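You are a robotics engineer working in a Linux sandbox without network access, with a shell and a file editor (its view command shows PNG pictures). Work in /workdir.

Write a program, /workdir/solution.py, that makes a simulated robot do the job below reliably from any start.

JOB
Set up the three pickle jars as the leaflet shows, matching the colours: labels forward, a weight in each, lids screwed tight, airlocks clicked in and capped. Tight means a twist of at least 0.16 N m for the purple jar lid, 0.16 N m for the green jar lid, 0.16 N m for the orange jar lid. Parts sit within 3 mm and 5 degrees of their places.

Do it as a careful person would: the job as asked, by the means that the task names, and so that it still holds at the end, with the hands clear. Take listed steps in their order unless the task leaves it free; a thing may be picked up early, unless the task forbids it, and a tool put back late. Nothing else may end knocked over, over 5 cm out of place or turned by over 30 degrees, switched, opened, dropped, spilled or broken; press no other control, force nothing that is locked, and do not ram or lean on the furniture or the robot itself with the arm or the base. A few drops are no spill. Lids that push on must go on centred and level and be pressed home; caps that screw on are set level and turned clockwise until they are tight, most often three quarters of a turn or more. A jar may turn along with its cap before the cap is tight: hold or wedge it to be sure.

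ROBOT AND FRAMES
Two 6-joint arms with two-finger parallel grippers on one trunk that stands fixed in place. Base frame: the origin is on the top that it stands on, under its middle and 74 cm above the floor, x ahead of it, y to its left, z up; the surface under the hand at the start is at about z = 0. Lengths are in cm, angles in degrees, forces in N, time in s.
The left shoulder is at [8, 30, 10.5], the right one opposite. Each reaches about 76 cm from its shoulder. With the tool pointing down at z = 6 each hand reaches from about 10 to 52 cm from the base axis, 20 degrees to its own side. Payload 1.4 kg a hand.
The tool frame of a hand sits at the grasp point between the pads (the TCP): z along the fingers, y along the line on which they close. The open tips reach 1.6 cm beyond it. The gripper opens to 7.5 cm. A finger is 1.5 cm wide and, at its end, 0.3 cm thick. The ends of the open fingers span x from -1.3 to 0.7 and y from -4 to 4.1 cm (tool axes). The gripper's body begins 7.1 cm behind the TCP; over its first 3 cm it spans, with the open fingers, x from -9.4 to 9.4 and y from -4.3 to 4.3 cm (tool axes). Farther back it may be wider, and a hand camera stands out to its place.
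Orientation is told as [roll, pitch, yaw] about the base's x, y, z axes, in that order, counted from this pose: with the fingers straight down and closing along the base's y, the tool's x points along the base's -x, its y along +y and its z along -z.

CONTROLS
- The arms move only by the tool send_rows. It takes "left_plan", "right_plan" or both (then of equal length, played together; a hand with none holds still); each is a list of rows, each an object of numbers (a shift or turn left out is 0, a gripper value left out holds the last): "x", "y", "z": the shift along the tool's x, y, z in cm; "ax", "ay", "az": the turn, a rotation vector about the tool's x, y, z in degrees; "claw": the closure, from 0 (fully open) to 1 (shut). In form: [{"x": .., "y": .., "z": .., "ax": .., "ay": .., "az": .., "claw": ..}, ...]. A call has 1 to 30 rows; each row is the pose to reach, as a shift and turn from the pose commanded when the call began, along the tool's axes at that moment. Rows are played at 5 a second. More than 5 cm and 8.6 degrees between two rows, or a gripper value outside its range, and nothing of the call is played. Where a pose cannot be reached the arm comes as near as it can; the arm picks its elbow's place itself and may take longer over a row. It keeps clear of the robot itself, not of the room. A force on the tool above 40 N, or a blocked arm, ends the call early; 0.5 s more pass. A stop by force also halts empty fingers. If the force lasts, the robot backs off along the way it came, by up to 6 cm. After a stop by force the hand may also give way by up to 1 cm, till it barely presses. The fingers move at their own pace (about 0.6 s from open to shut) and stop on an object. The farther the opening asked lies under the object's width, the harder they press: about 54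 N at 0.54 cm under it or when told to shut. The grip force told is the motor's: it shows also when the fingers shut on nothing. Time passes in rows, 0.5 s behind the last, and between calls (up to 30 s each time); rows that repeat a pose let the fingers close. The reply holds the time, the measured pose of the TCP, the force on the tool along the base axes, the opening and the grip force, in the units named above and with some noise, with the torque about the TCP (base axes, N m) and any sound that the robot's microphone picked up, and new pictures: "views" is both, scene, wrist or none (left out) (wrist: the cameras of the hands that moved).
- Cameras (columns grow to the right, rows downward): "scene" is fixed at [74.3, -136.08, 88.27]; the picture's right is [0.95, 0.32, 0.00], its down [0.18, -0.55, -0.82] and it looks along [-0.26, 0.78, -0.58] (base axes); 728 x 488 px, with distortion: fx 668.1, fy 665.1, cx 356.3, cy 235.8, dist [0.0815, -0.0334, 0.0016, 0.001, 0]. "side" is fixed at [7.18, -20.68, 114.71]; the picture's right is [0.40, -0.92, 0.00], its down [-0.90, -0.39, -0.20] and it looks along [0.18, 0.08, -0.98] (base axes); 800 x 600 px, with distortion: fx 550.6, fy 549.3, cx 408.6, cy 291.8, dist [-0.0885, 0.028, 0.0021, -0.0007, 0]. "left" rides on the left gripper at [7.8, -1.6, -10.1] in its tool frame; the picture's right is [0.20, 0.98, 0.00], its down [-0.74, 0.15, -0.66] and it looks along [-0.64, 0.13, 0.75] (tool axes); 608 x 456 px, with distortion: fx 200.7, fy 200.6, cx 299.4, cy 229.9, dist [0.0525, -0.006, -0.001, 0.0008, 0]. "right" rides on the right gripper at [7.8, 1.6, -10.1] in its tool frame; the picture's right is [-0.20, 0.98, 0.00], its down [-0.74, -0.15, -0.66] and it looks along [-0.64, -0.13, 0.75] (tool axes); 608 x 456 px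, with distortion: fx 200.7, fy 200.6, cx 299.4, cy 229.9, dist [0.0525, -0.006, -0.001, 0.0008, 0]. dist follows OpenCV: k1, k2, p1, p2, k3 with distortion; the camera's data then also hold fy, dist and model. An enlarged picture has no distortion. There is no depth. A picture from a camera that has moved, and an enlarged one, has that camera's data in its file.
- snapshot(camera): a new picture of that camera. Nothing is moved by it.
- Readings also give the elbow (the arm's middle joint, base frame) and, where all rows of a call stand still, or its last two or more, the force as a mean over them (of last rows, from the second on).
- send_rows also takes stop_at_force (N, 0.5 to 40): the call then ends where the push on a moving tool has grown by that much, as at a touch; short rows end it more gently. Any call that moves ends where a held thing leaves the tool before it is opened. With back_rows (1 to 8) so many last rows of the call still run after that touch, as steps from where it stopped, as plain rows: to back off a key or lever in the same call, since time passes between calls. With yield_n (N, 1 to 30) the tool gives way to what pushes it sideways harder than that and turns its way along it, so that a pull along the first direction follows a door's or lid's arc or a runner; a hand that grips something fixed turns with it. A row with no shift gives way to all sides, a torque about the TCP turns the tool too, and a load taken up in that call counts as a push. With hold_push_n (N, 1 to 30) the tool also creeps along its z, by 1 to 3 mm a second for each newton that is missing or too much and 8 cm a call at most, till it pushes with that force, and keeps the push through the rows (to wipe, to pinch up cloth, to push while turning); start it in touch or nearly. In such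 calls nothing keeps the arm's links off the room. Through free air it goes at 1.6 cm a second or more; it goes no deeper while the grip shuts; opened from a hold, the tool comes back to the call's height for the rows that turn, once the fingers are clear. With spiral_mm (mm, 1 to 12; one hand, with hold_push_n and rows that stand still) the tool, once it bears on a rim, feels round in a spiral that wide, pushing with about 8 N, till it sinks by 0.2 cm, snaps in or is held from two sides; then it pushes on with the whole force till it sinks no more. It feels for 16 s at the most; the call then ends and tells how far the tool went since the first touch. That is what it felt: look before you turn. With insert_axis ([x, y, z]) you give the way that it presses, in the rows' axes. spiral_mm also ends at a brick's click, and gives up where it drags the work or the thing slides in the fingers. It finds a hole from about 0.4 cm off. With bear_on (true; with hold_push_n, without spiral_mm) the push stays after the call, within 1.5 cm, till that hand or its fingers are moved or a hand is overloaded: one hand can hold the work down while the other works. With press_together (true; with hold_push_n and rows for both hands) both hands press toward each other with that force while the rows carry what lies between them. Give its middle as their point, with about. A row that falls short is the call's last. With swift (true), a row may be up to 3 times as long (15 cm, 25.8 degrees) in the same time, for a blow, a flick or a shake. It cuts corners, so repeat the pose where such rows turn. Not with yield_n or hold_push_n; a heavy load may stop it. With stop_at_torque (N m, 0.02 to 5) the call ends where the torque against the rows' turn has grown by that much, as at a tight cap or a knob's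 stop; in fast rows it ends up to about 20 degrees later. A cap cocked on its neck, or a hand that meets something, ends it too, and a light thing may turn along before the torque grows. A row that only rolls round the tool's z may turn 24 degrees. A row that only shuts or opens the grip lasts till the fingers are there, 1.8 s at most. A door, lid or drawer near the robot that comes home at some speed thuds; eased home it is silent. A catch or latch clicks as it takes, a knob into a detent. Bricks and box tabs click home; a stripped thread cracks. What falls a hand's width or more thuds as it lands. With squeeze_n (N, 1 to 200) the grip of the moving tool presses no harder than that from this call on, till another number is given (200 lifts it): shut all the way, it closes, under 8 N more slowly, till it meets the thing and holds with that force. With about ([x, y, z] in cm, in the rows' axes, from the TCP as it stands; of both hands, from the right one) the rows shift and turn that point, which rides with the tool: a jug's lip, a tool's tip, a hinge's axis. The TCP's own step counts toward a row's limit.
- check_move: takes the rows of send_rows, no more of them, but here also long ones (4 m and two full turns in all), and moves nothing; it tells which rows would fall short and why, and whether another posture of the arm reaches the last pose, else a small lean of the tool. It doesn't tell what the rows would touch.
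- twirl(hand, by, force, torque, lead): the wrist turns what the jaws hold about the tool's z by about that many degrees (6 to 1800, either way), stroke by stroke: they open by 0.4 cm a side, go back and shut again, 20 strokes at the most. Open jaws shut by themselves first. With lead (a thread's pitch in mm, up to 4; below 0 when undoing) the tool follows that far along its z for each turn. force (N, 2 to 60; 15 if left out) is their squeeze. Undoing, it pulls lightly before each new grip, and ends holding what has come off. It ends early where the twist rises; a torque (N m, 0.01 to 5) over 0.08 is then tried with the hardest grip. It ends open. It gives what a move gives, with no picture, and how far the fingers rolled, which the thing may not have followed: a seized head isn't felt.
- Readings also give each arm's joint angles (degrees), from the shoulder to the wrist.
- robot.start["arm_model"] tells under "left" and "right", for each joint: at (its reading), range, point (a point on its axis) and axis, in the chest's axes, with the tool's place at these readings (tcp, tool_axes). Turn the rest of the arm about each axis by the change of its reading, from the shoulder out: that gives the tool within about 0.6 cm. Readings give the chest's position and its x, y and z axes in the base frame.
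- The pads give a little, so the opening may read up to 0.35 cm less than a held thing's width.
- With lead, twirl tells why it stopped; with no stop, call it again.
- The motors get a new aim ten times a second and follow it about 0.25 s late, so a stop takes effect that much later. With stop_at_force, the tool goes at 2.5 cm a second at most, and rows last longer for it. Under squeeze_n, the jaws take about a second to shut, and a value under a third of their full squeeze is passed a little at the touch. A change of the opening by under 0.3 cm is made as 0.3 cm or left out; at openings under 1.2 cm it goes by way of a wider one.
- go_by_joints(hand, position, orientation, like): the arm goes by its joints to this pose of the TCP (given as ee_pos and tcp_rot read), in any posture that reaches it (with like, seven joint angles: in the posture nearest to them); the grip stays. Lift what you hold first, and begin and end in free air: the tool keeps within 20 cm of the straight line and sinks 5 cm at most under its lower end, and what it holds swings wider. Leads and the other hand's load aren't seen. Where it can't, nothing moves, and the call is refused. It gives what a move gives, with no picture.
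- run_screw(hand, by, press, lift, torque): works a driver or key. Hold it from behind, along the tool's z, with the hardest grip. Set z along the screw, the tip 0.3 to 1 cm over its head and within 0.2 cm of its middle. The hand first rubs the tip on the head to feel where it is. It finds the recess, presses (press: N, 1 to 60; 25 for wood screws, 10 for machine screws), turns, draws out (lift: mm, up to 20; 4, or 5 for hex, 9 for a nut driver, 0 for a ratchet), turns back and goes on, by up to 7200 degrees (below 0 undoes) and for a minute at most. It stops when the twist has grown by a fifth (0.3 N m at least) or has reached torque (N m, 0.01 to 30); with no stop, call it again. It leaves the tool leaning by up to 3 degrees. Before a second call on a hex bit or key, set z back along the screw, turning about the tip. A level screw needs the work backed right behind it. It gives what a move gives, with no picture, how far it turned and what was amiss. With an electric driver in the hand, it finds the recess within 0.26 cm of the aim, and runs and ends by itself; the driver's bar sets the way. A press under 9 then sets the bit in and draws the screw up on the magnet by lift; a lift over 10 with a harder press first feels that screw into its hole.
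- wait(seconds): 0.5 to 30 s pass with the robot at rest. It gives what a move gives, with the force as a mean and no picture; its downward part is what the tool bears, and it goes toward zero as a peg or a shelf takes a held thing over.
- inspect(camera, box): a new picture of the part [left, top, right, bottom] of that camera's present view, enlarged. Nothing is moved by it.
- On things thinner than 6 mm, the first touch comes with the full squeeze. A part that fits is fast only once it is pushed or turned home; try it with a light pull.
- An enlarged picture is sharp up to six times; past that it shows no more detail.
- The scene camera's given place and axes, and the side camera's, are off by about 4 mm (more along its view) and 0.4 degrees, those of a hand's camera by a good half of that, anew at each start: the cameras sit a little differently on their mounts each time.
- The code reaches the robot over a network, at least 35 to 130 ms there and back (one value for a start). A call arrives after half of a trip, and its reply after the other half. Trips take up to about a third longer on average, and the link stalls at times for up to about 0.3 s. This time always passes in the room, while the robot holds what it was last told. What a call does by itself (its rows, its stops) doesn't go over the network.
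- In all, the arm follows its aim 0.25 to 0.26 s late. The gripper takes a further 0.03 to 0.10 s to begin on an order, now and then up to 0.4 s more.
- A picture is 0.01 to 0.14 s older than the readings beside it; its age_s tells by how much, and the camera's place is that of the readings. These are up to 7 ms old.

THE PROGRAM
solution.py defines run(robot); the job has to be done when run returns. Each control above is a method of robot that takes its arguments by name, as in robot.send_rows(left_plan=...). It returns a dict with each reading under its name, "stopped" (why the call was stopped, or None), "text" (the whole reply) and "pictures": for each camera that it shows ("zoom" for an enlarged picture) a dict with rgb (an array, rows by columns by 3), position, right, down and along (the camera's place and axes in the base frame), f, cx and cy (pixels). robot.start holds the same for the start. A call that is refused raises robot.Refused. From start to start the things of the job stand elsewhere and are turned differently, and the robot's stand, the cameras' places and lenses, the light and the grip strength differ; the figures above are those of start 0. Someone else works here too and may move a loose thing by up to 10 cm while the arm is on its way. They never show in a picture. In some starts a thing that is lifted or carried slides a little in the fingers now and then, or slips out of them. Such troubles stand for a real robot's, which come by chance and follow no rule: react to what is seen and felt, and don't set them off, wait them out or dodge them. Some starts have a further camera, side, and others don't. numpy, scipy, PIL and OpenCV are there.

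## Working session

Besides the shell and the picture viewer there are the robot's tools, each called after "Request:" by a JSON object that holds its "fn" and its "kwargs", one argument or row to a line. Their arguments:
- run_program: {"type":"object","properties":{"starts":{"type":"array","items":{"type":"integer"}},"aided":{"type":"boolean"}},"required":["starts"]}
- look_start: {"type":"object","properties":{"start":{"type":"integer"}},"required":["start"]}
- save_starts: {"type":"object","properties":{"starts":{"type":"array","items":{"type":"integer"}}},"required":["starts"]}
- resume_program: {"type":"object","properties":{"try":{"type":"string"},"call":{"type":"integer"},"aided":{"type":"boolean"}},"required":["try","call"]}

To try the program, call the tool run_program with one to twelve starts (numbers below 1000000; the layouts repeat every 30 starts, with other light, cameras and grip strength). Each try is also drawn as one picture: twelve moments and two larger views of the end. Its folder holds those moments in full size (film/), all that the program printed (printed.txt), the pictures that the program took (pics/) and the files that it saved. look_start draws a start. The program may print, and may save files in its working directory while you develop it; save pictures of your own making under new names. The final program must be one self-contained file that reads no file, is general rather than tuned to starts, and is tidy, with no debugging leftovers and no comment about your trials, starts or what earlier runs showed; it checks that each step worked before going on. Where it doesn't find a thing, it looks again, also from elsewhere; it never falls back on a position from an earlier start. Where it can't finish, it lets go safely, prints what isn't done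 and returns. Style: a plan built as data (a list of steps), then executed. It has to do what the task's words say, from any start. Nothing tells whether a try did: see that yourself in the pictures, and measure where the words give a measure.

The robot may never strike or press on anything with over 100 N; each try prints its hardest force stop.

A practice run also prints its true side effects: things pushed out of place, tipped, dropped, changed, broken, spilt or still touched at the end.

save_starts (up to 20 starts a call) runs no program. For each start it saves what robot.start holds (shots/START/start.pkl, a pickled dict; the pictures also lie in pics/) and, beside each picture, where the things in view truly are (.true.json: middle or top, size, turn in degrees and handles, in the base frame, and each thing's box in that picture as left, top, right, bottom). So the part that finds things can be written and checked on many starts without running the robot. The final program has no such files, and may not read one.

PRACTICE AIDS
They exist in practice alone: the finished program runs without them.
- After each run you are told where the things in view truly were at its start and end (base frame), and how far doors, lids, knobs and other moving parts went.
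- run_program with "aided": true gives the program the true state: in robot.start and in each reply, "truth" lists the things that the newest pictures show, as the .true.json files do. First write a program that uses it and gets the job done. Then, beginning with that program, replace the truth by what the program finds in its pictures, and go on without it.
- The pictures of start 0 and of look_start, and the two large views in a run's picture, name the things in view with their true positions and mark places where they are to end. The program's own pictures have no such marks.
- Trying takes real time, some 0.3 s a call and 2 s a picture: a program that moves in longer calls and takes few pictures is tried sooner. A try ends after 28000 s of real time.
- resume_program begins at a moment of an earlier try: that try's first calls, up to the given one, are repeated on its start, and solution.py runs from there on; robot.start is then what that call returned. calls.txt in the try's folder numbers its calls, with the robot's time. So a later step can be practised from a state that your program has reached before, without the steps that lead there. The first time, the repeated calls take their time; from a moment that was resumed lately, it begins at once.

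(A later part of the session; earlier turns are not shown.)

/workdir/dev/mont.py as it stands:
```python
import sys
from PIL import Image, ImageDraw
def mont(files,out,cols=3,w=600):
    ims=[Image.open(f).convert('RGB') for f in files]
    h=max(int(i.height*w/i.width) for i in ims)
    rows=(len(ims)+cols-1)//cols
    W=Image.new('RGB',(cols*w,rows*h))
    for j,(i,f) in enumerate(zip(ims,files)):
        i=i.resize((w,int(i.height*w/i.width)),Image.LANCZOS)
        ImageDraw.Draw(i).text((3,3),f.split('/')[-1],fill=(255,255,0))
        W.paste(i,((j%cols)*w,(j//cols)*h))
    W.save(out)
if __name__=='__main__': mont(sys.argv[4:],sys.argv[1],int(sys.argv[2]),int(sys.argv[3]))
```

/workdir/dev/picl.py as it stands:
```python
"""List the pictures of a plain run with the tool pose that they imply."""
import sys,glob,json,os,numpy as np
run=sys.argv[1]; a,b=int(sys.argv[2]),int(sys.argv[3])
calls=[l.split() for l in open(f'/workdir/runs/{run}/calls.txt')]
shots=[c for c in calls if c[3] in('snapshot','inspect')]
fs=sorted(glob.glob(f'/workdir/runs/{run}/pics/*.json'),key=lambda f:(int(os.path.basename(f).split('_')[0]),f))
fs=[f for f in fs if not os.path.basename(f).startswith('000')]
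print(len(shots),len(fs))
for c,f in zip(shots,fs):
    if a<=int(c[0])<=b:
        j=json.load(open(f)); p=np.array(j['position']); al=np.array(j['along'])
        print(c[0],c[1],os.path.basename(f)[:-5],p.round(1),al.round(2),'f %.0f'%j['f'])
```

```bash
cd /workdir && cat src/d_vision.py src/e_finding.py
```

```text
# ---------------------------------------------------------------- measuring in pictures

# Each colour's hues (where they begin, are sure, and end) and the saturation at which it is sure.
HUES = {'purple': ((270, 288, 346, 360), 0.42), 'green': ((48, 62, 132, 150), 0.42),
        'orange': ((12, 20, 31, 38), 0.5), 'wood': ((24, 32, 48, 58), 0.33)}
ON_TOP = ('top', 'dark', 'bright', 'hollow')  # the looks of pieces that show from above only


def saturation(rgb):
    return np.ptp(rgb, axis=-1) / (rgb.max(-1) + 12)


def tint(rgb, colour, faint=False):
    """How surely (0 to 1) the pixels have this colour, which is faint behind glass."""
    hues, sure = HUES[colour]
    hue = cv2.cvtColor(np.float32(rgb), cv2.COLOR_RGB2HSV)[..., 0] if rgb.size else rgb[..., 0]
    strength = np.interp(saturation(rgb), (0.04, 0.16, sure), (0, 0.7, 1)) if faint else ramp(saturation(rgb), 0.14, sure)
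    return np.float32(np.interp(hue, hues, (0, 1, 1, 0)) * strength)


def edge_likeness(look, colour, inner, outer):
    """How well (0 to 1) the colours inside and outside an edge suit a piece with this look."""
    light = (inner.sum(-1) + 20) / (outer.sum(-1) + 20)
    if look in ('paint', 'pickles', 'wood'):
        colour = 'wood' if look == 'wood' else colour
        return ramp(tint(inner, colour) - tint(outer, colour), 0.12, 0.5)
    if look in ('plastic', 'thin plastic'):
        as_vivid = ramp(np.ptp(outer, axis=-1) / (np.ptp(inner, axis=-1) + 1), 0.5, 0.85)
        return ramp(tint(inner, colour) - tint(outer, colour) * as_vivid, 0.12, 0.5) * (1 if look == 'plastic' else 0.5)
    if look == 'dark':
        return tint(outer, colour) * ramp(light, 0.87, 0.6)
    if look == 'hollow':
        return 0.5 * tint(outer, 'wood') * ramp(light, 0.92, 0.7)
    if look == 'cavity':
        return ramp(light, 0.95, 0.8) * (tint(outer, colour) if colour else ramp(saturation(outer), 0.35, 0.2))
    if look == 'glass':
        return 0.6 - 0.5 * tint(inner, colour) * ramp(tint(outer, colour), 0.6, 0.2)
    if look == 'label':
        return ramp((inner.min(-1) + 10) / (outer.min(-1) + 10), 1.2, 1.6) * ramp(saturation(outer) - saturation(inner), 0.04, 0.16)
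    if look == 'top':
        return tint(inner, colour) * ramp(light, 1.05, 1.2)
    if look == 'bright':
        return ramp(saturation(inner), 0.35, 0.2) * ramp(light, 1.02, 1.15)
    return ramp(saturation(inner), 0.5, 0.35)


def camera_pose(picture):
    u, _, v = np.linalg.svd(np.column_stack([picture['right'], picture['down'], picture['along']]))
    pose = frame(picture['position'])
    pose[:3, :3] = u @ v
    return pose


class View:
    """A picture with its camera's pose and lens, and the convex point sets that hide parts of it."""

    def __init__(self, picture, pose, balance, screens=()):
        self.image = cv2.GaussianBlur(picture['rgb'].astype(np.float32), (0, 0), 0.7) * np.float32(balance)
        self.size = np.array(self.image.shape[1::-1])
        self.focal = np.array([picture['f'], picture.get('fy', picture['f'])])
        self.centre = np.array([picture['cx'], picture['cy']])
        self.lens = picture.get('dist', (0, 0, 0, 0))[:4]
        self.pose = pose
        self.screens = list(screens)

    def depth(self, points):
        return (points - place(self.pose)) @ self.pose[:3, 2]

    def flat(self, points):
        local = to_local(self.pose, points)
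        return local[..., :2] / np.maximum(local[..., 2:], 0.05)

    def pixel(self, points):
        x, y = np.moveaxis(self.flat(points), -1, 0)
        k1, k2, p1, p2 = self.lens
        r2 = np.minimum(x * x + y * y, 4)
        scale = 1 + k1 * r2 + k2 * r2 * r2
        bent = [x * scale + 2 * p1 * x * y + p2 * (r2 + 2 * x * x), y * scale + p1 * (r2 + 2 * y * y) + 2 * p2 * x * y]
        return np.stack(bent, -1) * self.focal + self.centre

    def shows(self, pixels, margin=3):
        return ((pixels >= margin) & (pixels <= self.size - 1 - margin)).all(-1)

    def sample(self, pixels, image=None):
        image = self.image if image is None else image
        where = pixels.astype(np.float32).reshape(len(pixels), -1, 2)
        values = cv2.remap(image, where, None, cv2.INTER_LINEAR, borderMode=cv2.BORDER_REPLICATE)
        return values.reshape(pixels.shape[:-1] + image.shape[2:])

    def offset(self, seen, due):
        """The level shift from a point to the line of sight of another."""
        to_seen, to_due = seen - place(self.pose), due - place(self.pose)
        return to_seen * to_due[2] / to_seen[2] - to_due

    def hull(self, points):
        """The points that make the outline of a convex set, in order."""
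        points = points[self.depth(points) > 0.8]
        if len(points) < 3:
            return points[:0]
        return points[cv2.convexHull(self.flat(points).astype(np.float32), returnPoints=False)[:, 0]]

    def covers(self, hull, points, margin):
        """Which points appear inside an outline, or within a margin (as an angle in radians) of it."""
        if len(hull) < 3:
            return np.zeros(len(points), bool)
        corners = self.flat(hull)
        outward = unit(np.roll(corners, -1, 0) - corners)[:, ::-1] * [1, -1]
        return (self.flat(points) @ outward.T - (corners * outward).sum(1) < margin).all(1)

    def hides(self, points, margin=0.012):
        hidden = np.zeros(len(points), bool)
        for screen in self.screens:
            covered = self.covers(self.hull(screen), points, margin)
            if covered.any():
                walls = ConvexHull(screen).equations
                outward = walls[(points @ walls[:, :3].T + walls[:, 3]).argmax(1), :3]
                hidden |= covered & ((outward * unit(place(self.pose) - points)).sum(1) < 0.25)
        return hidden


def turned_away(piece, eye):
    """Whether a piece that shows from one side only has its back to the eye."""
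    points, look = piece
    middle = points.mean(0)
    if look == 'label':
        return unit(eye - middle) @ unit(middle * [1, 1, 0]) < 0.3
    return look in ON_TOP and eye[2] < points[:, 2].min() + 1 or look == 'cavity' and eye[2] > -2


def outline(view, shape, pose):
    """The outline of a shape: its points in sight, their tangents and pieces, and what share of all they are."""
    hulls = [view.hull(apply(pose, points)) for points, _ in shape.pieces]
    spacing = max(0.06, 2.5 * norm(place(pose) - place(view.pose)) / view.focal[0])
    parts, eye = [np.zeros((0, 7))], to_local(pose, place(view.pose))
    for index, hull in enumerate(hulls):
        if len(hull) < 3 or turned_away(shape.pieces[index], eye):
            continue
        sides = np.roll(hull, -1, 0) - hull
        ends = np.cumsum(norm(sides))
        along = np.arange(spacing / 2, ends[-1], spacing * (0.4 if shape.pieces[index][1] == 'label' else 1))
        side = np.searchsorted(ends, along)
        tangents = unit(sides[side])
        points = hull[side] + sides[side] - tangents * (ends[side] - along)[:, None]
        keep = np.ones(len(points), bool)
        for other, (_, look) in enumerate(shape.pieces):
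            if other != index and look == shape.pieces[index][1] and look not in ('hollow', 'label'):
                keep &= ~view.covers(hulls[other], points, -0.001)
        parts.append(np.c_[points, tangents, np.full(len(points), index)][keep])
    edges = np.vstack(parts)
    seen = view.shows(view.pixel(edges[:, :3])) & ~view.hides(edges[:, :3])
    return edges[seen, :3], edges[seen, 3:6], edges[seen, 6], seen.sum() / max(len(seen), 1)


def edges_across(view, thing, pixels, outward, pieces, reach):
    """The offsets and scores of the edges that lie on short lines across an outline."""
    steps = np.arange(-reach - 4, reach + 5)
    lines = pixels[:, None] + steps[:, None] * outward[:, None]
    along = outward[:, None, ::-1] * [1.5, -1.5]
    colours = sum(view.sample(lines + k * along) for k in (-1, 0, 1)) / 3
    slope = norm(colours[:, 2:] - colours[:, :-2]) * 160 / (colours[:, 1:-1].max(-1) + 40)
    before, peak, after = slope[:, 2:-4], slope[:, 3:-3], slope[:, 4:-2]
    inner, outer = (colours[:, 1:-7] + colours[:, 2:-6]) / 2, (colours[:, 6:-2] + colours[:, 7:-1]) / 2
    sharpness = peak - np.minimum(slope[:, :-6], slope[:, 6:])
    scores = ramp(np.minimum(sharpness, 3 * sharpness - peak), 3, 14) * (peak > before) * (peak >= after)
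    scores *= view.shows(lines[:, 4:-4])
    for index, (_, look) in enumerate(thing.shape.pieces):
        own = pieces == index
        scores[own] *= edge_likeness(look, thing.colour, inner[own], outer[own])
    offsets = steps[4:-4] + 0.5 * (before - after) / np.minimum(before - 2 * peak + after, -1e-6)
    return np.where(scores > 0, offsets, 0), scores.astype(float)


def consensus(offsets, scores, slopes, amounts, blur, draws=600):
    """Of many changes that put a few outline points on edges, the one that puts the most of them there."""
    count, reach = slopes.shape[1], offsets.shape[1] // 2
    if not scores.any():
        return -amounts
    drawn = np.random.default_rng(0).choice(scores.size, (draws, count + 1), p=scores.ravel() / scores.sum())
    chosen = slopes[drawn // scores.shape[1]] / blur
    stiffness = np.swapaxes(chosen, 1, 2) @ chosen + np.eye(count)
    pull = np.einsum('dpc,dp->dc', chosen, offsets.ravel()[drawn] / blur) - amounts
    changes = np.vstack([np.zeros(count), np.linalg.solve(stiffness, pull[..., None])[..., 0]])
    steps = np.arange(-reach, reach + 1)
    support = np.minimum(scores @ np.exp(-0.5 * ((steps[:, None] - steps) / blur) ** 2), 1)
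    expected = np.rint(changes @ slopes.T).astype(int)
    found = support[np.arange(len(slopes)), np.clip(expected, -reach, reach) + reach] * (np.abs(expected) <= reach)
    return changes[(found.mean(1) - 0.003 * np.square(amounts + changes).sum(1)).argmax()]


@dataclass
class Fit:
    pose: np.ndarray
    quality: float  # the share of the visible outline that lies on a suitable edge
    in_sight: float  # the share of the outline that is visible
    by_piece: list  # the quality of each piece's outline
    amounts: np.ndarray
    covariance: np.ndarray


def fit(view, thing, start, freedom, reaches=(20, 10, 5, 3)):
    """Move a thing from a start pose until its outline lies on the picture's edges.

    The columns of freedom are the shifts and turns (in the start's axes) that are one standard deviation.
    """
    count = freedom.shape[1]

    def pose_at(amounts):
        step = amounts @ freedom.T
        return start @ frame(step[..., :3], step[..., 3:])

    amounts, weights, stiffness = np.zeros(count), np.zeros(1), np.eye(count)
    for reach in reaches:
        pose = pose_at(amounts)
        points, tangents, pieces, in_sight = outline(view, thing.shape, pose)
        if len(points) < 12:
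            return Fit(start, 0.0, 0.0, [0.0] * len(thing.shape.pieces), np.zeros(count), np.eye(count))
        pixels = view.pixel(points)
        outward = unit(view.pixel(points + 0.01 * tangents) - pixels)[:, ::-1] * [1, -1]
        offsets, scores = edges_across(view, thing, pixels, outward, pieces, reach)
        nudged = apply(pose_at(amounts + 1e-3 * np.eye(count)), to_local(pose, points))
        slopes = ((view.pixel(nudged) - pixels) * outward).sum(-1).T / 1e-3
        change = consensus(offsets, scores, slopes, amounts, max(reach / 9, 1.0))
        for blur in np.repeat(np.geomspace(max(reach / 6, 1.5), max(reach / 12, 0.8), 3), 2):
            misses = offsets - (slopes @ change)[:, None]
            pulls = scores * np.exp(-0.5 * (misses / blur) ** 2)
            total = pulls.sum(1)
            weights = total / (total + 0.05)
            weighted = slopes.T * weights / (4 * blur * blur)
            stiffness = weighted @ slopes + np.eye(count)
            change += np.linalg.solve(stiffness, weighted @ ((pulls * misses).sum(1) / (total + 1e-9)) - amounts - change)
        amounts = amounts + change
    by_piece = [weights[pieces == index].sum() / max((pieces == index).sum(), 1) for index in range(len(thing.shape.pieces))]
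    due = np.array([look != 'label' for _, look in thing.shape.pieces])[pieces.astype(int)]
    return Fit(pose_at(amounts), weights.sum() / max(due.sum(), 12), in_sight, by_piece, amounts, np.linalg.inv(stiffness))


def freedom(pose, about, axes, shifts, turns):
    """Freedom for a fit: spreads of shifts along the given axes, and of turns round them at a point."""
    axes, lever = pose[:3, :3].T @ axes, to_local(pose, about)
    turning = axes * turns
    return np.block([[axes * shifts, np.radians(np.cross(lever, turning.T).T)], [np.zeros((3, 3)), turning]])


class Calibration:
    """A Kalman filter over both arms' errors and the rack's place, fed with pictures of the rack."""

    def __init__(self, mounts):
        self.mounts = mounts
        self.state = np.zeros(2 * len(ERROR_SPREAD) + 3)
        self.covariance = np.diag(np.square(2 * ERROR_SPREAD + [1.5, 1.5, 3.0]))

    def errors(self, hand, state=None):
        first = len(ERROR_SPREAD) * (hand == 'right')
        return (self.state if state is None else state)[..., first:first + len(ERROR_SPREAD)]

    def shift(self, hand, state=None):
        """What makes up for the errors in the working posture, where the TCP truly is where it reads."""
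        posture = np.array([0, 25, 72.5, 82.5, 0, 0])
        return place(forward(hand, posture) - forward(hand, posture + joint_errors(posture, self.errors(hand, state))))

    def tool(self, hand, reading, state=None):
        """Where the tool truly is when it reads so."""
        joints = backward(hand, reading)
        return moved(forward(hand, joints + joint_errors(joints, self.errors(hand, state))), self.shift(hand, state))

    def joints(self, hand, tool, straightest=ELBOW_BEND):
        """The joint readings at which the tool truly is there."""
        joints = backward(hand, moved(tool, -self.shift(hand)), straightest)
        return joints - joint_errors(joints, self.errors(hand))

    def camera(self, hand, reading, state=None):
        errors = self.errors(hand, state)
        return self.tool(hand, reading, state) @ frame(errors[..., 12:15], errors[..., 15:]) @ self.mounts[hand]

    def rack(self, state=None):
        x, y, yaw = np.moveaxis((self.state if state is None else state)[..., -3:], -1, 0)
        return frame(np.stack([x, y, 0 * x], -1), yaw[..., None] * Z)

    def learn(self, hand, reading, view, rack):
        """Take in a picture. Returns the rack's pose as this arm has to aim at it from here, or None."""
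        states = self.state + 1e-3 * np.vstack([np.zeros(len(self.state)), np.eye(len(self.state))])
        seen = np.linalg.inv(self.camera(hand, reading, states)) @ self.rack(states)
        slopes = between(seen[0], seen[1:]).T / 1e-3
        start = view.pose @ seen[0]
        play = freedom(start, place(view.pose), np.eye(3), [0.06] * 3, [0.2] * 3)
        spread = np.linalg.cholesky(slopes @ self.covariance @ slopes.T + play @ play.T)
        pixels = 2.5 * view.focal[0] * math.sqrt(np.square(spread[:3]).sum()) / norm(place(seen[0]))
        found = fit(view, rack, start, spread, search_reaches(pixels))
        if found.quality < 0.45 or found.in_sight < 0.12:
            return None
        gain = self.covariance @ slopes.T @ np.linalg.inv(spread).T
        self.state = self.state + gain @ found.amounts
        self.covariance = self.covariance + gain @ (found.covariance - np.eye(6)) @ gain.T
        return self.camera(hand, reading) @ np.linalg.inv(view.pose) @ found.pose


def search_reaches(pixels):
    """Ever shorter search lines for a fit whose start may be so many pixels off."""
    return [reach for reach in (48, 32, 20, 20, 10, 10) if reach < 1.6 * pixels] + [6, 4, 3]


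# ---------------------------------------------------------------- finding things in pictures

def stances(kind, tilts=None):
    """The poses in which a thing leans so (by default: as usual) with its middle over the origin."""
    shape, step = SHAPES[kind], 15.0 if kind in PARTS else 5.0
    return np.concatenate([spin(Z, np.arange(0, 360 if tilt % 180 else shape.period, step)) @ stance(kind, tilt)
                           for tilt in tilts or shape.tilts[:1]])


@functools.cache
def probes(kind):
    """Points inside the part of a thing that has its colour, and points round that part."""
    shape = SHAPES[kind]
    pieces = [points for points, look in shape.pieces if look == shape.pieces[0][1]]
    inner = np.vstack([points - 0.35 * np.clip(points - points.mean(0), -1, 1) for points in pieces])
    whole = np.vstack(pieces)
    x, y, _ = np.abs(whole).max(0) + 1.0
    if kind == 'leaflet':
        inner = apply(BOARD @ frame([0, 0, 15.2], 90 * X), border(19.5, 13.7))
        outer = apply(BOARD @ frame([0, 0, 15.2], 90 * X), border(23, 17.2))
    elif kind in ('rack', 'stand'):
        outer = border(x, y) + 0.8 * Z
    else:
        outer = rings(*((x * (1.2 if kind == 'jar' else 1), z) for z in np.quantile(whole[:, 2], (0.2, 0.6))))[::3]
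    return np.random.default_rng(0).permutation(inner)[:56], outer


def border(half_x, half_y):
    """Points round a level rectangle."""
    along = np.linspace(-1, 1, 10)
    return np.vstack([grid(along, (-1, 1), (0,)), grid((-1, 1), along, (0,))]) * [half_x, half_y, 0]


def likeness(view, thing):
    """A picture of how much the pixels look like the thing; nothing where they are screened."""
    if thing.kind in ('weight', 'cap', 'leaflet'):
        image = 1.5 * np.log((view.image * np.float32([1, 1.05, 1.2])).min(-1) + 20)  # they are a warm white
    elif (thing.kind, thing.colour) == ('airlock', 'orange'):  # wood in the shade has its hue, but is duller
        image = tint(view.image, thing.colour) * np.ptp(view.image, axis=-1) / 110
    else:
        image = tint(view.image, thing.colour or 'wood', faint=thing.kind == 'airlock')
    for screen in view.screens:
        hull = view.hull(screen)
        if len(hull) > 2:
            cv2.fillConvexPoly(image, np.clip(view.pixel(hull), -9999, 9999).round().astype(np.int32), np.nan)
    return np.pad(image, 1, constant_values=np.nan)


def contrasts(view, image, kind, poses, step=1):
    """For each pose, by how much more a likeness picture holds inside the thing than round it."""
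    def values(points):
        points = apply(poses, points[::step])
        pixels = np.where(view.depth(points)[..., None] > 1, view.pixel(points), -1)
        x, y = np.moveaxis(np.clip(pixels.round() + 1, 0, view.size + 1).astype(int), -1, 0)
        return np.sort(image[y, x], -1)

    def share(values, part):
        return np.take_along_axis(values, (part * np.isfinite(values).sum(-1, keepdims=True)).astype(int), -1)[..., 0]

    inner, outer = map(values, probes(kind))
    inside = np.mean([share(inner, part) for part in (0.05, 0.15, 0.3, 0.5, 0.7)], 0)
    outside = np.mean([share(outer, part) for part in (0.3, 0.45, 0.6, 0.75, 0.85)], 0)
    in_sight = np.isfinite(inner).mean(-1) * np.isfinite(outer).mean(-1)
    return np.nan_to_num((inside - outside) * ramp(in_sight, 0.1, 1) ** 0.4)


def likely_poses(view, thing, poses, count, apart):
    """Those of the poses that suit the picture best and lie apart."""
    image = likeness(view, thing)
    if len(poses) > 20000:
        rough = [contrasts(view, image, thing.kind, some, 7) for some in np.array_split(poses, len(poses) // 10000)]
        poses = poses[np.argsort(-np.concatenate(rough))[:10000]]
    poses = poses[view.shows(view.pixel(place(poses)), -view.size.max()) & (view.depth(place(poses)) > 1)]
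    scores = contrasts(view, image, thing.kind, poses)
    ends = apply(poses, np.array([[0, 0, 0], [0, 0, 2 * thing.shape.middle], [thing.shape.period / 40, 0, 0]]))
    chosen = []
    while len(chosen) < count and scores.max(initial=0) > 0.08:
        best = scores.argmax()
        chosen.append(poses[best])
        scores[norm(ends - ends[best]).max(1) < apart] = 0
    return chosen


def spread(poses, spots):
    return moved(poses, spots[:, None]).reshape(-1, 4, 4)


def fit_resting(view, thing, pose, doubt):
    """Fit a thing that rests within about doubt of a pose."""
    middle = place(pose @ frame(thing.shape.middle * Z))
    tilt = 2.5 if thing.kind == 'airlock' or lean(pose) > 60 else 4 if lean(pose) > 5 else 1.5 if thing.pocket else 0.05
    height = 0.05 if view.depth(middle) > 40 else 0.3
    if thing.kind == 'weight' and thing.pocket and lean(pose) < 5:  # else it would be drawn to the rims of the glass
        tilt, height = 0.5, 0.1
    turn = 0.01 if thing.kind in ROUND and abs(pose[2, 2]) > 0.9 else (6 if thing.kind in PARTS else 2.5) * doubt
    leeway = freedom(pose, middle, np.eye(3), [doubt, doubt, height], [tilt, tilt, turn])
    return fit(view, thing, pose, leeway, search_reaches(2 * doubt * view.focal[0] / view.depth(middle)))


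def best_of(fits):
    return max(filter(None, fits), key=lambda found: found.quality * found.in_sight ** 0.3, default=None)


def locate(view, thing, poses, count, apart):
    """The best fit of a thing that begins at one of the likeliest of these poses, or None."""
    return best_of(fit_resting(view, thing, pose, apart / 2) for pose in likely_poses(view, thing, poses, count, apart))


def slide(hold, later):
    """How far a thing has slid and turned at the pads from one hold to another."""
    change = between(frame(Z), later @ np.linalg.inv(hold) @ frame(Z))
    return norm(change[:3]), norm(change[3:])


def fit_held(view, thing, tool, hold, first_hold):
    """Fit a thing that may have slid and turned between the pads."""
    pads = tool @ frame(Z)

    def fit_from(pose, play, reaches):
        leeway = freedom(pose, place(pads), tool[:3, :3], [0.3 * play, 0.15, 0.3 * play], [0.4, 3.0 * play, 0.4])
        return fit(view, thing, pose, leeway, reaches)

    slides = grid(np.linspace(-1.2, 1.2, 9), (0,), np.linspace(-1.2, 1.2, 9), (0,), np.linspace(-30, 30, 13), (0,))
    poses = pads @ frame(slides[:, :3], slides[:, 3:]) @ frame(-Z) @ hold
    unmoved = fit_from(tool @ hold, 1, (20, 10, 6, 4))
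    starts = [*moved(tool @ first_hold, np.outer((0, -0.7, -2), Z)), *likely_poses(view, thing, poses, 3, 0.4)]
    others = [fit_from(pose, 2, (48, 32, 20, 10, 6, 4)) for pose in starts]

    def merit(found):
        shift, turn = slide(first_hold, np.linalg.inv(tool) @ found.pose)
        return found.quality * ramp(found.in_sight, 0, unmoved.in_sight + 1e-9) + 0.03 * (found is unmoved) - 0.03 * shift - 0.005 * turn

    return max([unmoved, *others], key=merit)


def face_colours(view, pose, xs, y, zs):
    """The colours on a patch of a thing's front face, and how clearly (0 to 1) the view shows them."""
    points = apply(pose, grid(xs, (y,), zs))
    pixels = view.pixel(points)
    seen = view.shows(pixels) & ~view.hides(points) & (view.depth(points) > 1)
    square_on = unit(points.mean(0) - place(view.pose)) @ pose[:3, 1]
    return view.sample(pixels[:, None])[seen], ramp(square_on, 0.2, 0.55) * ramp(seen.mean(), 0.3, 0.9)


def note_labels(view, jar, found):
    """Add what a fit shows to the evidence for each face of a jar: above 0 if it looks labelled, below if not."""
    if lean(found.pose) > 30:
        return
    evidence = []
    for pose, outlined in zip(found.pose @ FACES, ramp(np.array(found.by_piece[-4:]), 0.3, 0.6)):
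        colours, clarity = face_colours(view, pose, np.linspace(-1.5, 1.5, 9), -2.8, np.linspace(3.5, 4.7, 5))
        evidence.append(clarity and clarity * (2 * outlined - (1 - outlined) * ramp(tint(colours, jar.colour).mean(), 0.2, 0.5)))
    jar.labels = np.clip(jar.labels + np.array(evidence), -1, 2)


def rack_labels(view, pose):
    """For the rack's front and back and each pocket along it, how much the label there has each colour."""
    labels = np.zeros((2, 3, 3))
    for side, pocket in itertools.product(range(2), range(3)):
        colours, clarity = face_colours(view, pose @ spin(Z, 180 * side), POCKETS[pocket] + np.linspace(-3.7, 3.7, 31), -4.5,
                                        np.linspace(0.3, 2.1, 8))
        labels[side, pocket] = [clarity and clarity * tint(colours, colour, colour != 'orange').mean() for colour in COLOURS]
    return labels
```

```bash
cd /workdir/runs && cat 055_start221/printed.txt; ls 055_start221 055_start221/film; sed -n 575,625p 055_start221/calls.txt | cut -c1-220
```

```text
Trying anew, because the weight is no longer where it was.
Trying anew, because not found: weight.
Stopped, because not found: weight. Not done:
- put a weight in the purple jar
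- put a weight in the green jar
- put a weight in the orange jar
- screw the purple lid on
- screw the green lid on
- screw the orange lid on
- see that the weight lies in the middle of the purple jar
- see that the weight lies in the middle of the green jar
- see that the weight lies in the middle of the orange jar
- click the purple airlock in
- see that the weight still lies in the middle of the purple jar
- click the green airlock in
- see that the weight still lies in the middle of the green jar
- click the orange airlock in
- see that the weight still lies in the middle of the orange jar
- cap the purple airlock
- cap the green airlock
- cap the orange airlock
- see that the airlock stand is at its place
- take the hands away
The job is not finished.
055_start221:
calls.txt
film
film.png
pics
printed.txt
solution.py

055_start221/film:
00_0s.png
01_61s.png
02_182s.png
03_308s.png
04_513s.png
05_694s.png
06_859s.png
07_1125s.png
08_1315s.png
09_1380s.png
10_1558s.png
11_1741s.png
575 821.4 s send_rows
576 823.6 s send_rows
577 828.3 s send_rows
578 828.4 s inspect
579 829.9 s send_rows
580 830.7 s send_rows
581 830.9 s inspect
582 833.5 s send_rows
583 834.5 s send_rows
584 836.9 s send_rows
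585 838.4 s send_rows
586 838.5 s inspect
587 844.8 s send_rows
588 845.6 s send_rows
589 845.7 s inspect
590 846.2 s snapshot
591 847.5 s send_rows
592 848.3 s send_rows
593 848.4 s inspect
594 848.9 s snapshot
595 849.8 s send_rows
596 850.6 s send_rows
597 851.5 s send_rows
598 851.6 s inspect
599 852.9 s send_rows
600 853.9 s send_rows
601 854.7 s send_rows
602 856.0 s send_rows
603 857.8 s send_rows
604 858.6 s send_rows
605 859.4 s send_rows
606 860.3 s send_rows
607 861.1 s send_rows
608 861.9 s send_rows
609 862.7 s send_rows
610 864.5 s send_rows
611 866.4 s send_rows
612 867.6 s send_rows
613 869.2 s send_rows
614 869.3 s inspect
615 869.6 s inspect
616 871.1 s send_rows
617 871.3 s inspect
618 871.5 s inspect
619 874.3 s send_rows
620 874.4 s inspect
621 874.6 s inspect
622 880.0 s send_rows
623 880.8 s send_rows
624 880.9 s inspect
625 881.2 s inspect
```

```bash
cd /workdir; cd runs/055_start221/pics && python ../../../dev/mont.py /tmp/m1.png 3 520 631_zoom.png 635_zoom.png 640_zoom.png 657_zoom.png 658_zoom.png ../film/06_859s.png 2>&1; ls | sed -n '1,5p'; python /workdir/dev/picl.py 055_start221 575 630
```

```text
000_left.json
000_left.png
000_right.json
000_right.png
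000_scene.json
800 800
578 828.4 620_zoom [  3.4 -11.5  10.2] [ 0.93 -0.29 -0.21] f 588
581 830.9 623_zoom [  3.8 -10.9  10.1] [ 0.93 -0.29 -0.2 ] f 796
586 838.5 628_zoom [  4.  -10.9   8.6] [ 0.93 -0.3  -0.2 ] f 809
589 845.7 631_zoom [42.6 -7.9 17.2] [ 0.91  0.41 -0.11] f 836
590 846.2 632_right [42.6 -7.9 17.2] [ 0.91  0.41 -0.11] f 201
593 848.4 635_zoom [43.  -7.7 16.5] [ 0.9   0.41 -0.15] f 820
594 848.9 636_right [43.1 -7.7 16.5] [ 0.9   0.41 -0.15] f 201
598 851.6 640_zoom [42.9 -7.8 16.2] [ 0.91  0.4  -0.14] f 823
614 869.3 657_zoom [43.1 -7.8 17.5] [ 0.91  0.4  -0.15] f 767
615 869.6 658_zoom [43.1 -7.8 17.5] [ 0.91  0.4  -0.15] f 472
617 871.3 660_zoom [40.2 -9.  20.1] [ 0.86  0.39 -0.33] f 1076
618 871.5 661_zoom [40.2 -9.  20.1] [ 0.86  0.39 -0.33] f 700
620 874.4 663_zoom [ 48.6 -18.8  16.9] [ 0.37  0.92 -0.14] f 1104
621 874.6 664_zoom [ 48.6 -18.8  16.9] [ 0.37  0.92 -0.14] f 700
624 880.9 667_zoom [38.   3.9 17.3] [ 0.91 -0.36 -0.19] f 1095
625 881.2 668_zoom [38.   3.9 17.3] [ 0.91 -0.36 -0.19] f 685
628 883.6 671_side [ 11.4  29.  107.4] [ 0.31 -0.18 -0.93] f 563
629 883.9 672_zoom [ 11.4  29.  107.4] [ 0.31 -0.18 -0.93] f 3150
630 884.3 673_zoom [ 11.4  29.  107.4] [ 0.31 -0.18 -0.93] f 3291
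```

View /tmp/m1.png

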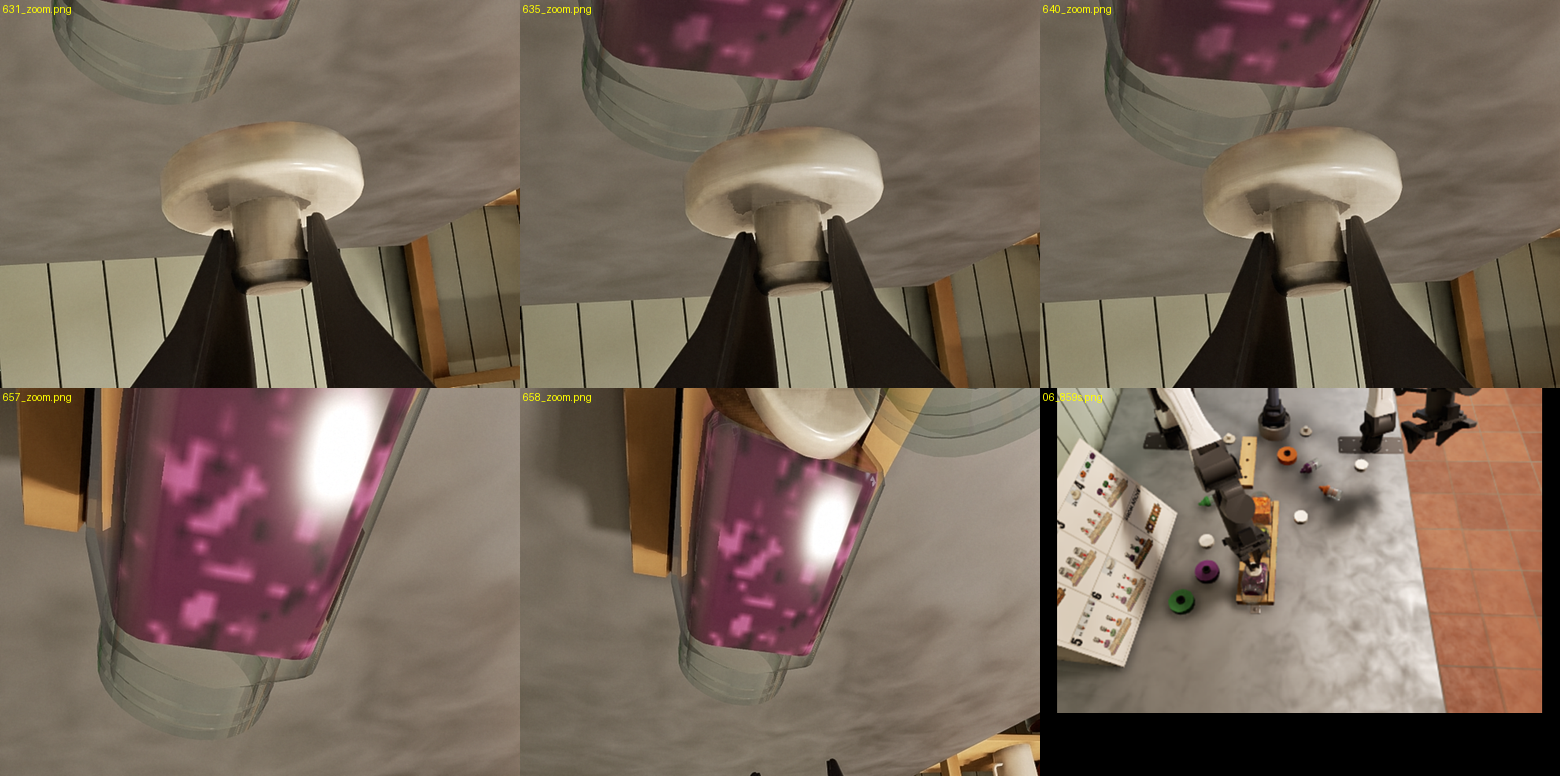

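```bash
cd /workdir && python dev/picl.py 055_start221 330 580 | awk '{print $1,$2,$3,$4,$5,$6,$7}' | tr '\n' ';' | cut -c1-7000
```

```text
800 800     ;331 488.0 365_zoom [41.2 -0.7 11.6] [;332 489.3 366_right [41.2 -0.7 11.6] [;338 493.7 372_zoom [41.2 -0.5 11.8] [;350 506.0 384_zoom [40.9 -0.8 12.2] [;351 507.2 385_right [40.9 -0.8 12.1] [;354 509.2 388_zoom [41.6 -0.6 11.7] [;355 510.5 389_right [41.6 -0.6 11.7] [;356 510.7 390_zoom [41.6 -0.6 11.7] [;368 522.7 403_zoom [41.3 -0.6 12. ];369 524.0 404_right [41.3 -0.6 12. ];372 525.8 407_zoom [41.4 -0.8 11.6] [;373 527.1 408_right [41.4 -0.8 11.6] [;375 528.1 410_zoom [41.3 -0.8 11.6] [;386 539.4 421_zoom [41.1 -0.9 12.2] [;387 540.6 422_right [41.1 -0.9 12.2] [;390 542.7 426_zoom [41.4 -0.5 11.6] [;391 543.9 427_right [41.4 -0.5 11.6] [;394 545.7 430_zoom [41.4 -0.3 11.6] [;402 554.2 438_zoom [41.1 -0.6 12.1] [;403 555.4 439_right [41.1 -0.6 12.1] [;406 557.4 442_zoom [41.7 -0.8 11.8] [;407 558.6 443_right [41.7 -0.8 11.8] [;412 562.1 448_zoom [41.8 -0.8 11.5] [;426 578.4 463_zoom [41.8 -0.7 17. ];427 579.0 464_side [ 11.4 29. 107.4];428 579.8 465_scene [97.1 7.7 92.7] [-0.5;429 580.1 466_zoom [ 11.4 29. 107.4];430 580.9 467_zoom [97.1 7.7 92.7] [-0.5;434 592.9 471_zoom [19.8 27.9 14.4] [;436 599.1 473_zoom [20.5 3.5 11. ];439 609.8 476_zoom [32.1 37.6 11. ];442 620.5 480_zoom [26.5 22.6 19.6] [;444 622.4 482_zoom [26.5 22.9 19.1] [;451 632.6 489_zoom [26.7 23.3 15.2] [;453 638.5 491_zoom [31.6 9.6 15.7] [;460 648.4 499_zoom [31.9 9.6 20. ];461 649.4 500_side [ 11.4 29. 107.4];462 650.1 501_scene [97.1 7.7 92.7] [-0.5;465 657.0 504_zoom [23.6 24.4 16.5] [;467 659.0 506_zoom [23.9 24.4 16.1] [;473 668.0 512_zoom [23.9 24.4 11.9] [;476 674.4 515_zoom [43.6 11. 13.3] [;477 675.8 516_left [43.6 11. 13.3] [;479 677.0 518_zoom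 [43.7 10.7 12.1] [;480 678.3 519_left [43.7 10.7 12.1] [;481 678.5 520_zoom [43.7 10.7 12.1] [;492 692.5 532_zoom [43.8 10.5 16.3] [;493 693.2 533_side [ 11.4 29. 107.4];494 693.9 534_scene [97.1 7.7 92.7] [-0.5;495 694.2 535_zoom [ 11.4 29. 107.4];496 695.1 536_zoom [97.1 7.7 92.7] [-0.5;499 706.5 539_zoom [43.2 20. 18.6] [;502 709.0 542_zoom [43.4 19.6 18.4] [;508 718.1 548_zoom [43.4 19.4 14.5] [;511 723.4 551_zoom [24. 18.6 14.6] [;518 733.4 559_zoom [24.5 18.4 18.8] [;519 734.2 560_side [ 11.4 29. 107.4];520 735.0 561_scene [97.1 7.7 92.7] [-0.5;521 735.1 562_zoom [ 11.4 29. 107.4];522 735.4 563_zoom [97.1 7.7 92.7] [-0.5;525 747.0 566_zoom [33.3 32. 19.5] [;527 748.7 568_zoom [33.6 31.9 19.2] [;533 757.9 574_zoom [33.8 31.6 14.8] [;535 764.9 576_zoom [13.7 8.2 15.7] [;541 773.9 583_zoom [13.8 7.9 19.7] [;542 774.9 584_side [ 11.4 29. 107.4];543 775.5 585_scene [97.1 7.7 92.7] [-0.5;546 782.3 588_zoom [28.3 14.4 19.6] [-0.31;548 784.1 590_zoom [28.6 14.3 19.4] [-0.33;554 793.5 596_zoom [28.6 14.4 15.1] [-0.33;556 797.5 598_zoom [33.5 9.3 17.2] [;557 798.9 599_left [33.5 9.3 17.1] [;559 800.3 601_zoom [33.6 9.3 15.8] [;560 801.6 602_left [33.6 9.3 15.8] [;561 801.8 603_zoom [33.6 9.3 15.8] [;571 813.7 613_zoom [33.5 9.3 20.4] [;572 814.7 614_side [ 11.4 29. 107.4];573 815.2 615_scene [97.1 7.7 92.7] [-0.5;578 828.4 620_zoom [ 3.4 -11.5 10.2];
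```

View /workdir/runs/055_start221/film.png

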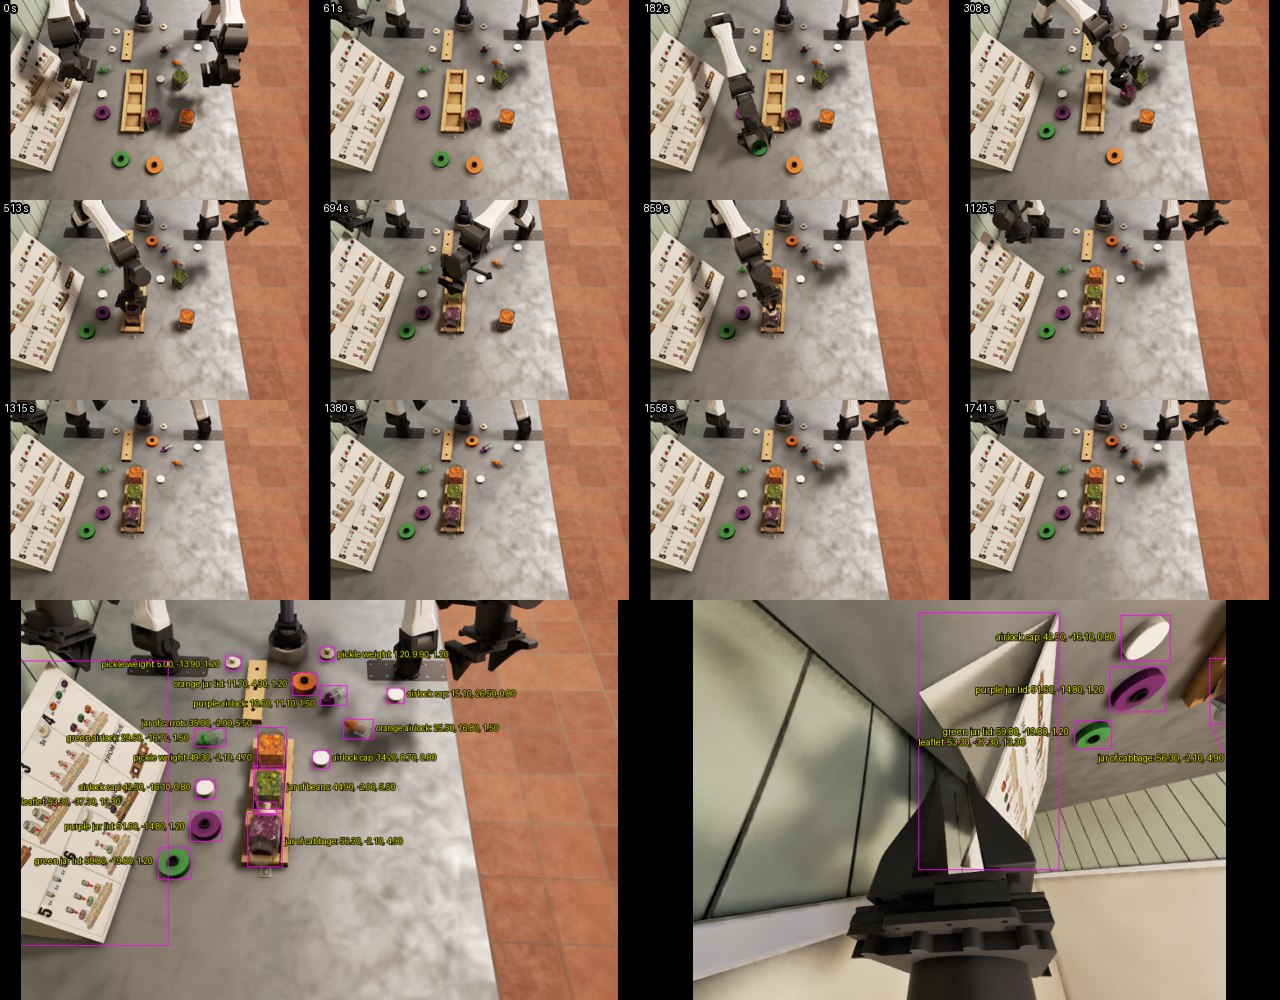

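```bash
cd /workdir && python dev/picl.py 055_start221 290 335; cd runs/055_start221/pics && python ../../../dev/mont.py /tmp/m1.png 4 400 365_zoom.png 372_zoom.png 384_zoom.png 390_zoom.png 403_zoom.png 410_zoom.png 421_zoom.png 430_zoom.png 438_zoom.png 448_zoom.png 463_zoom.png 466_zoom.png 2>&1
```

```text
800 800
293 453.5 325_zoom [41.3 -0.6 12.1] [ 0.98 -0.1  -0.19] f 355
294 454.7 326_right [41.3 -0.6 12.1] [ 0.98 -0.1  -0.19] f 201
297 456.5 329_zoom [41.5 -0.6 11.5] [ 0.98 -0.11 -0.19] f 356
298 457.7 330_right [41.5 -0.6 11.5] [ 0.98 -0.11 -0.18] f 201
299 457.9 331_zoom [41.5 -0.6 11.5] [ 0.98 -0.11 -0.18] f 356
306 465.7 339_zoom [41.4 -0.7 12.1] [ 0.98 -0.11 -0.19] f 356
307 466.9 340_right [41.4 -0.7 12.1] [ 0.98 -0.11 -0.19] f 201
312 470.6 345_zoom [41.9 -0.6 11.8] [ 0.98 -0.11 -0.18] f 356
313 471.9 346_right [41.9 -0.6 11.8] [ 0.98 -0.11 -0.18] f 201
315 472.9 348_zoom [41.9 -0.6 11.7] [ 0.98 -0.11 -0.18] f 356
327 485.0 360_zoom [41.3 -1.  12.1] [ 0.97 -0.1  -0.21] f 359
328 486.2 361_right [41.3 -1.  12.1] [ 0.97 -0.1  -0.21] f 201
331 488.0 365_zoom [41.2 -0.7 11.6] [ 0.98 -0.1  -0.19] f 356
332 489.3 366_right [41.2 -0.7 11.6] [ 0.98 -0.1  -0.19] f 201
```

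View /tmp/m1.png

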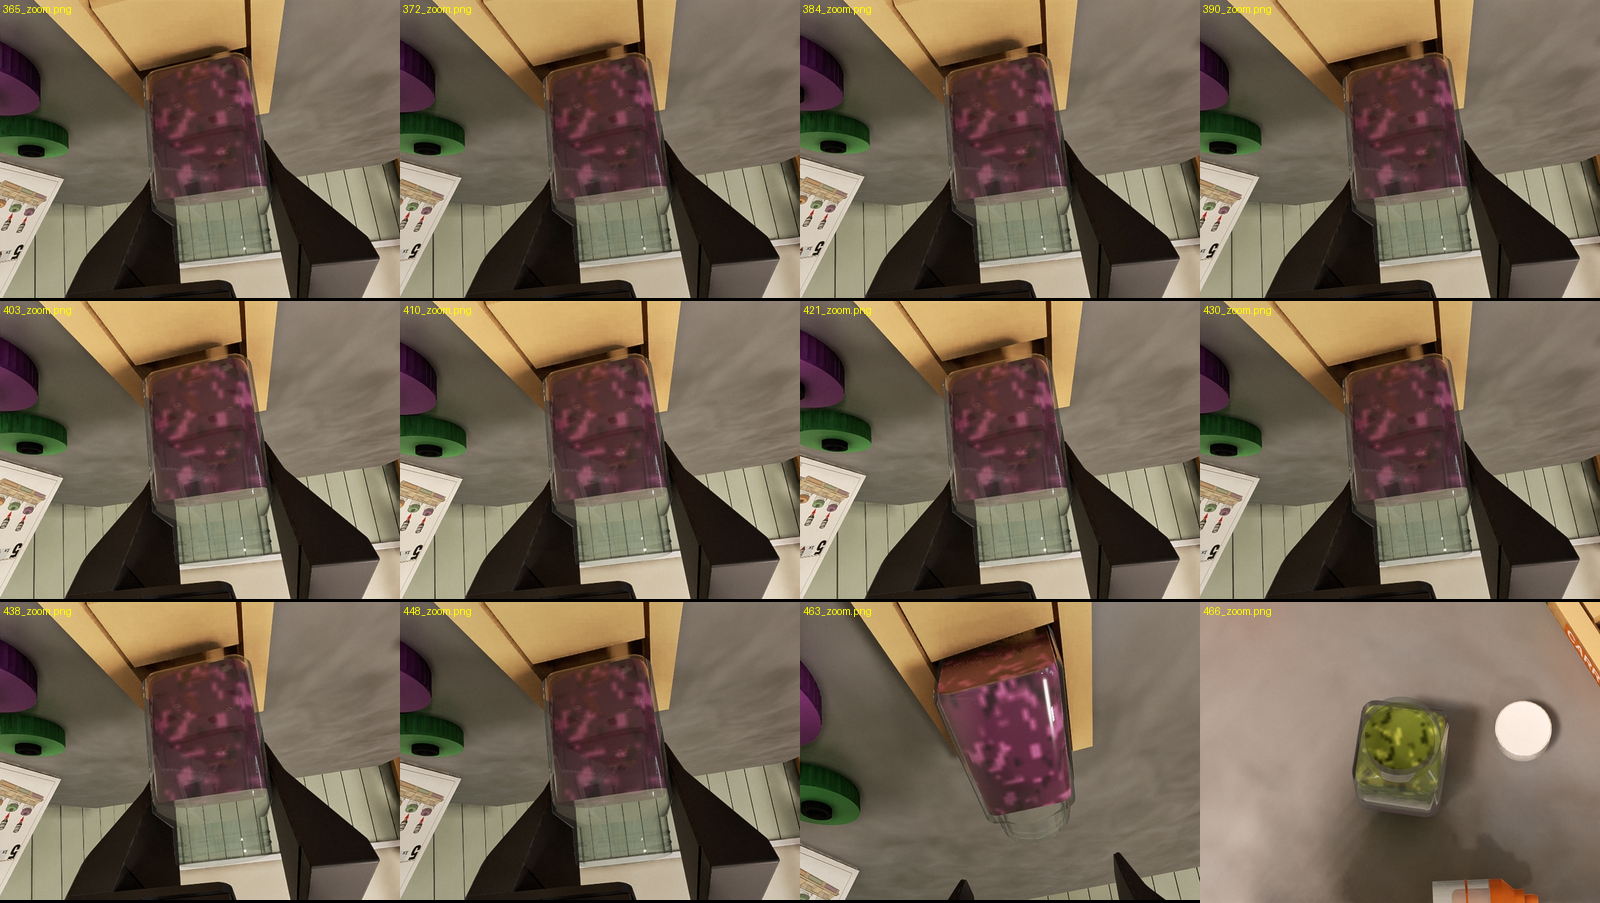

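```bash
cd /workdir && python dev/picl.py 055_start221 255 296; cat dev/recal.py dev/pv.py; sed -n 280,330p runs/055_start221/calls.txt | tr '\n' ';'
```

```text
800 800
255 401.2 286_scene [97.1  7.7 92.7] [-0.5  -0.01 -0.86] f 601
259 414.3 290_zoom [16.  -7.4 15.6] [ 0.56  0.81 -0.18] f 401
260 415.3 291_side [ 11.4  29.  107.4] [ 0.31 -0.18 -0.93] f 563
261 416.3 292_scene [97.1  7.7 92.7] [-0.5  -0.01 -0.86] f 601
263 417.7 294_zoom [16.4 -6.2 15.6] [ 0.58  0.8  -0.17] f 404
264 418.7 295_zoom [16.4 -6.2 15.6] [ 0.58  0.8  -0.17] f 425
270 428.5 301_zoom [16.3 -6.1 11.4] [ 0.58  0.79 -0.19] f 350
273 435.1 304_zoom [41.6 -0.3 12.8] [ 0.97 -0.11 -0.2 ] f 354
274 436.4 305_right [41.6 -0.3 12.8] [ 0.97 -0.11 -0.2 ] f 201
278 439.3 310_zoom [41.6 -0.4 11.4] [ 0.98 -0.11 -0.18] f 355
279 440.5 311_right [41.6 -0.4 11.5] [ 0.98 -0.11 -0.18] f 201
283 443.1 315_zoom [41.6 -0.5 11.7] [ 0.98 -0.11 -0.19] f 355
293 453.5 325_zoom [41.3 -0.6 12.1] [ 0.98 -0.1  -0.19] f 355
294 454.7 326_right [41.3 -0.6 12.1] [ 0.98 -0.1  -0.19] f 201
"""The calibration of a plain run, rebuilt from its pictures."""
import sys,glob,json,pickle
from harness import *
from jars import *
def pic(run,name):
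    p=json.load(open(f'/workdir/runs/{run}/pics/{name}.json')); p['rgb']=np.array(Image.open(f'/workdir/runs/{run}/pics/{name}.png').convert('RGB')); return p
def recal(run,rack0,upto,start):
    C=Calibration({}); C.state[-3:]=rack0; rack=Thing('rack',None,C.rack()); bal={}
    for h in('left','right'):
        p=pic(run,'000_'+h); C.mounts[h]=np.linalg.inv(read_pose(start,h))@camera_pose(start['pictures'][h]); bal[h]=white_balance(p['rgb'])
    names=sorted((os.path.basename(f)[:-4] for f in glob.glob(f'/workdir/runs/{run}/pics/*.png') if f.endswith(('right.png','left.png'))),key=lambda n:int(n.split('_')[0]))
    for n in names:
        k,h=n.split('_')
        if not 0<int(k)<upto: continue
        p=pic(run,n); reading=camera_pose(p)@np.linalg.inv(C.mounts[h]); v=View(p,C.camera(h,reading),bal[h])
        r=C.learn(h,reading,v,rack); rack.pose=C.rack(); print(n,r is not None,end='; ')
    print(C.state); return C,bal
if __name__=='__main__':
    start=pickle.load(open('/workdir/shots/20/start.pkl','rb'))
    C,bal=recal('047_start200',(40.3,-16.27,-45),560,start)
    pickle.dump((C,bal),open('/workdir/dev/cal200.pkl','wb'))
"""Views from a plain run's pictures."""
import json,numpy as np
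from PIL import Image
import jars
from jars import *
def pview(run,name,whole=None):
    j=json.load(open(f'/workdir/runs/{run}/pics/{name}.json')); j['rgb']=np.array(Image.open(f'/workdir/runs/{run}/pics/{name}.png').convert('RGB'))
    bal=white_balance(np.array(Image.open(f'/workdir/runs/{run}/pics/000_{whole or "right"}.png').convert('RGB')))
    return View(j,camera_pose(j),bal)
280 441.4 s send_rows;281 442.2 s send_rows;282 443.0 s send_rows;283 443.1 s inspect;284 445.2 s send_rows;285 446.0 s send_rows;286 446.8 s send_rows;287 447.6 s send_rows;288 449.1 s send_rows;289 450.3 s send_rows;290 451.6 s send_rows;291 452.6 s send_rows;292 453.4 s send_rows;293 453.5 s inspect;294 454.7 s snapshot;295 455.6 s send_rows;296 456.4 s send_rows;297 456.5 s inspect;298 457.7 s snapshot;299 457.9 s inspect;300 459.9 s send_rows;301 461.4 s send_rows;302 462.6 s send_rows;303 463.7 s send_rows;304 464.7 s send_rows;305 465.6 s send_rows;306 465.7 s inspect;307 466.9 s snapshot;308 468.0 s send_rows;309 468.8 s send_rows;310 469.6 s send_rows;311 470.5 s send_rows;312 470.6 s inspect;313 471.9 s snapshot;314 472.8 s send_rows;315 472.9 s inspect;316 475.1 s send_rows;317 475.9 s send_rows;318 476.7 s send_rows;319 477.5 s send_rows;320 478.4 s send_rows;321 479.2 s send_rows;322 480.5 s send_rows;323 481.6 s send_rows;324 482.8 s send_rows;325 484.0 s send_rows;326 484.8 s send_rows;327 485.0 s inspect;328 486.2 s snapshot;329 487.1 s send_rows;330 487.9 s send_rows;
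```

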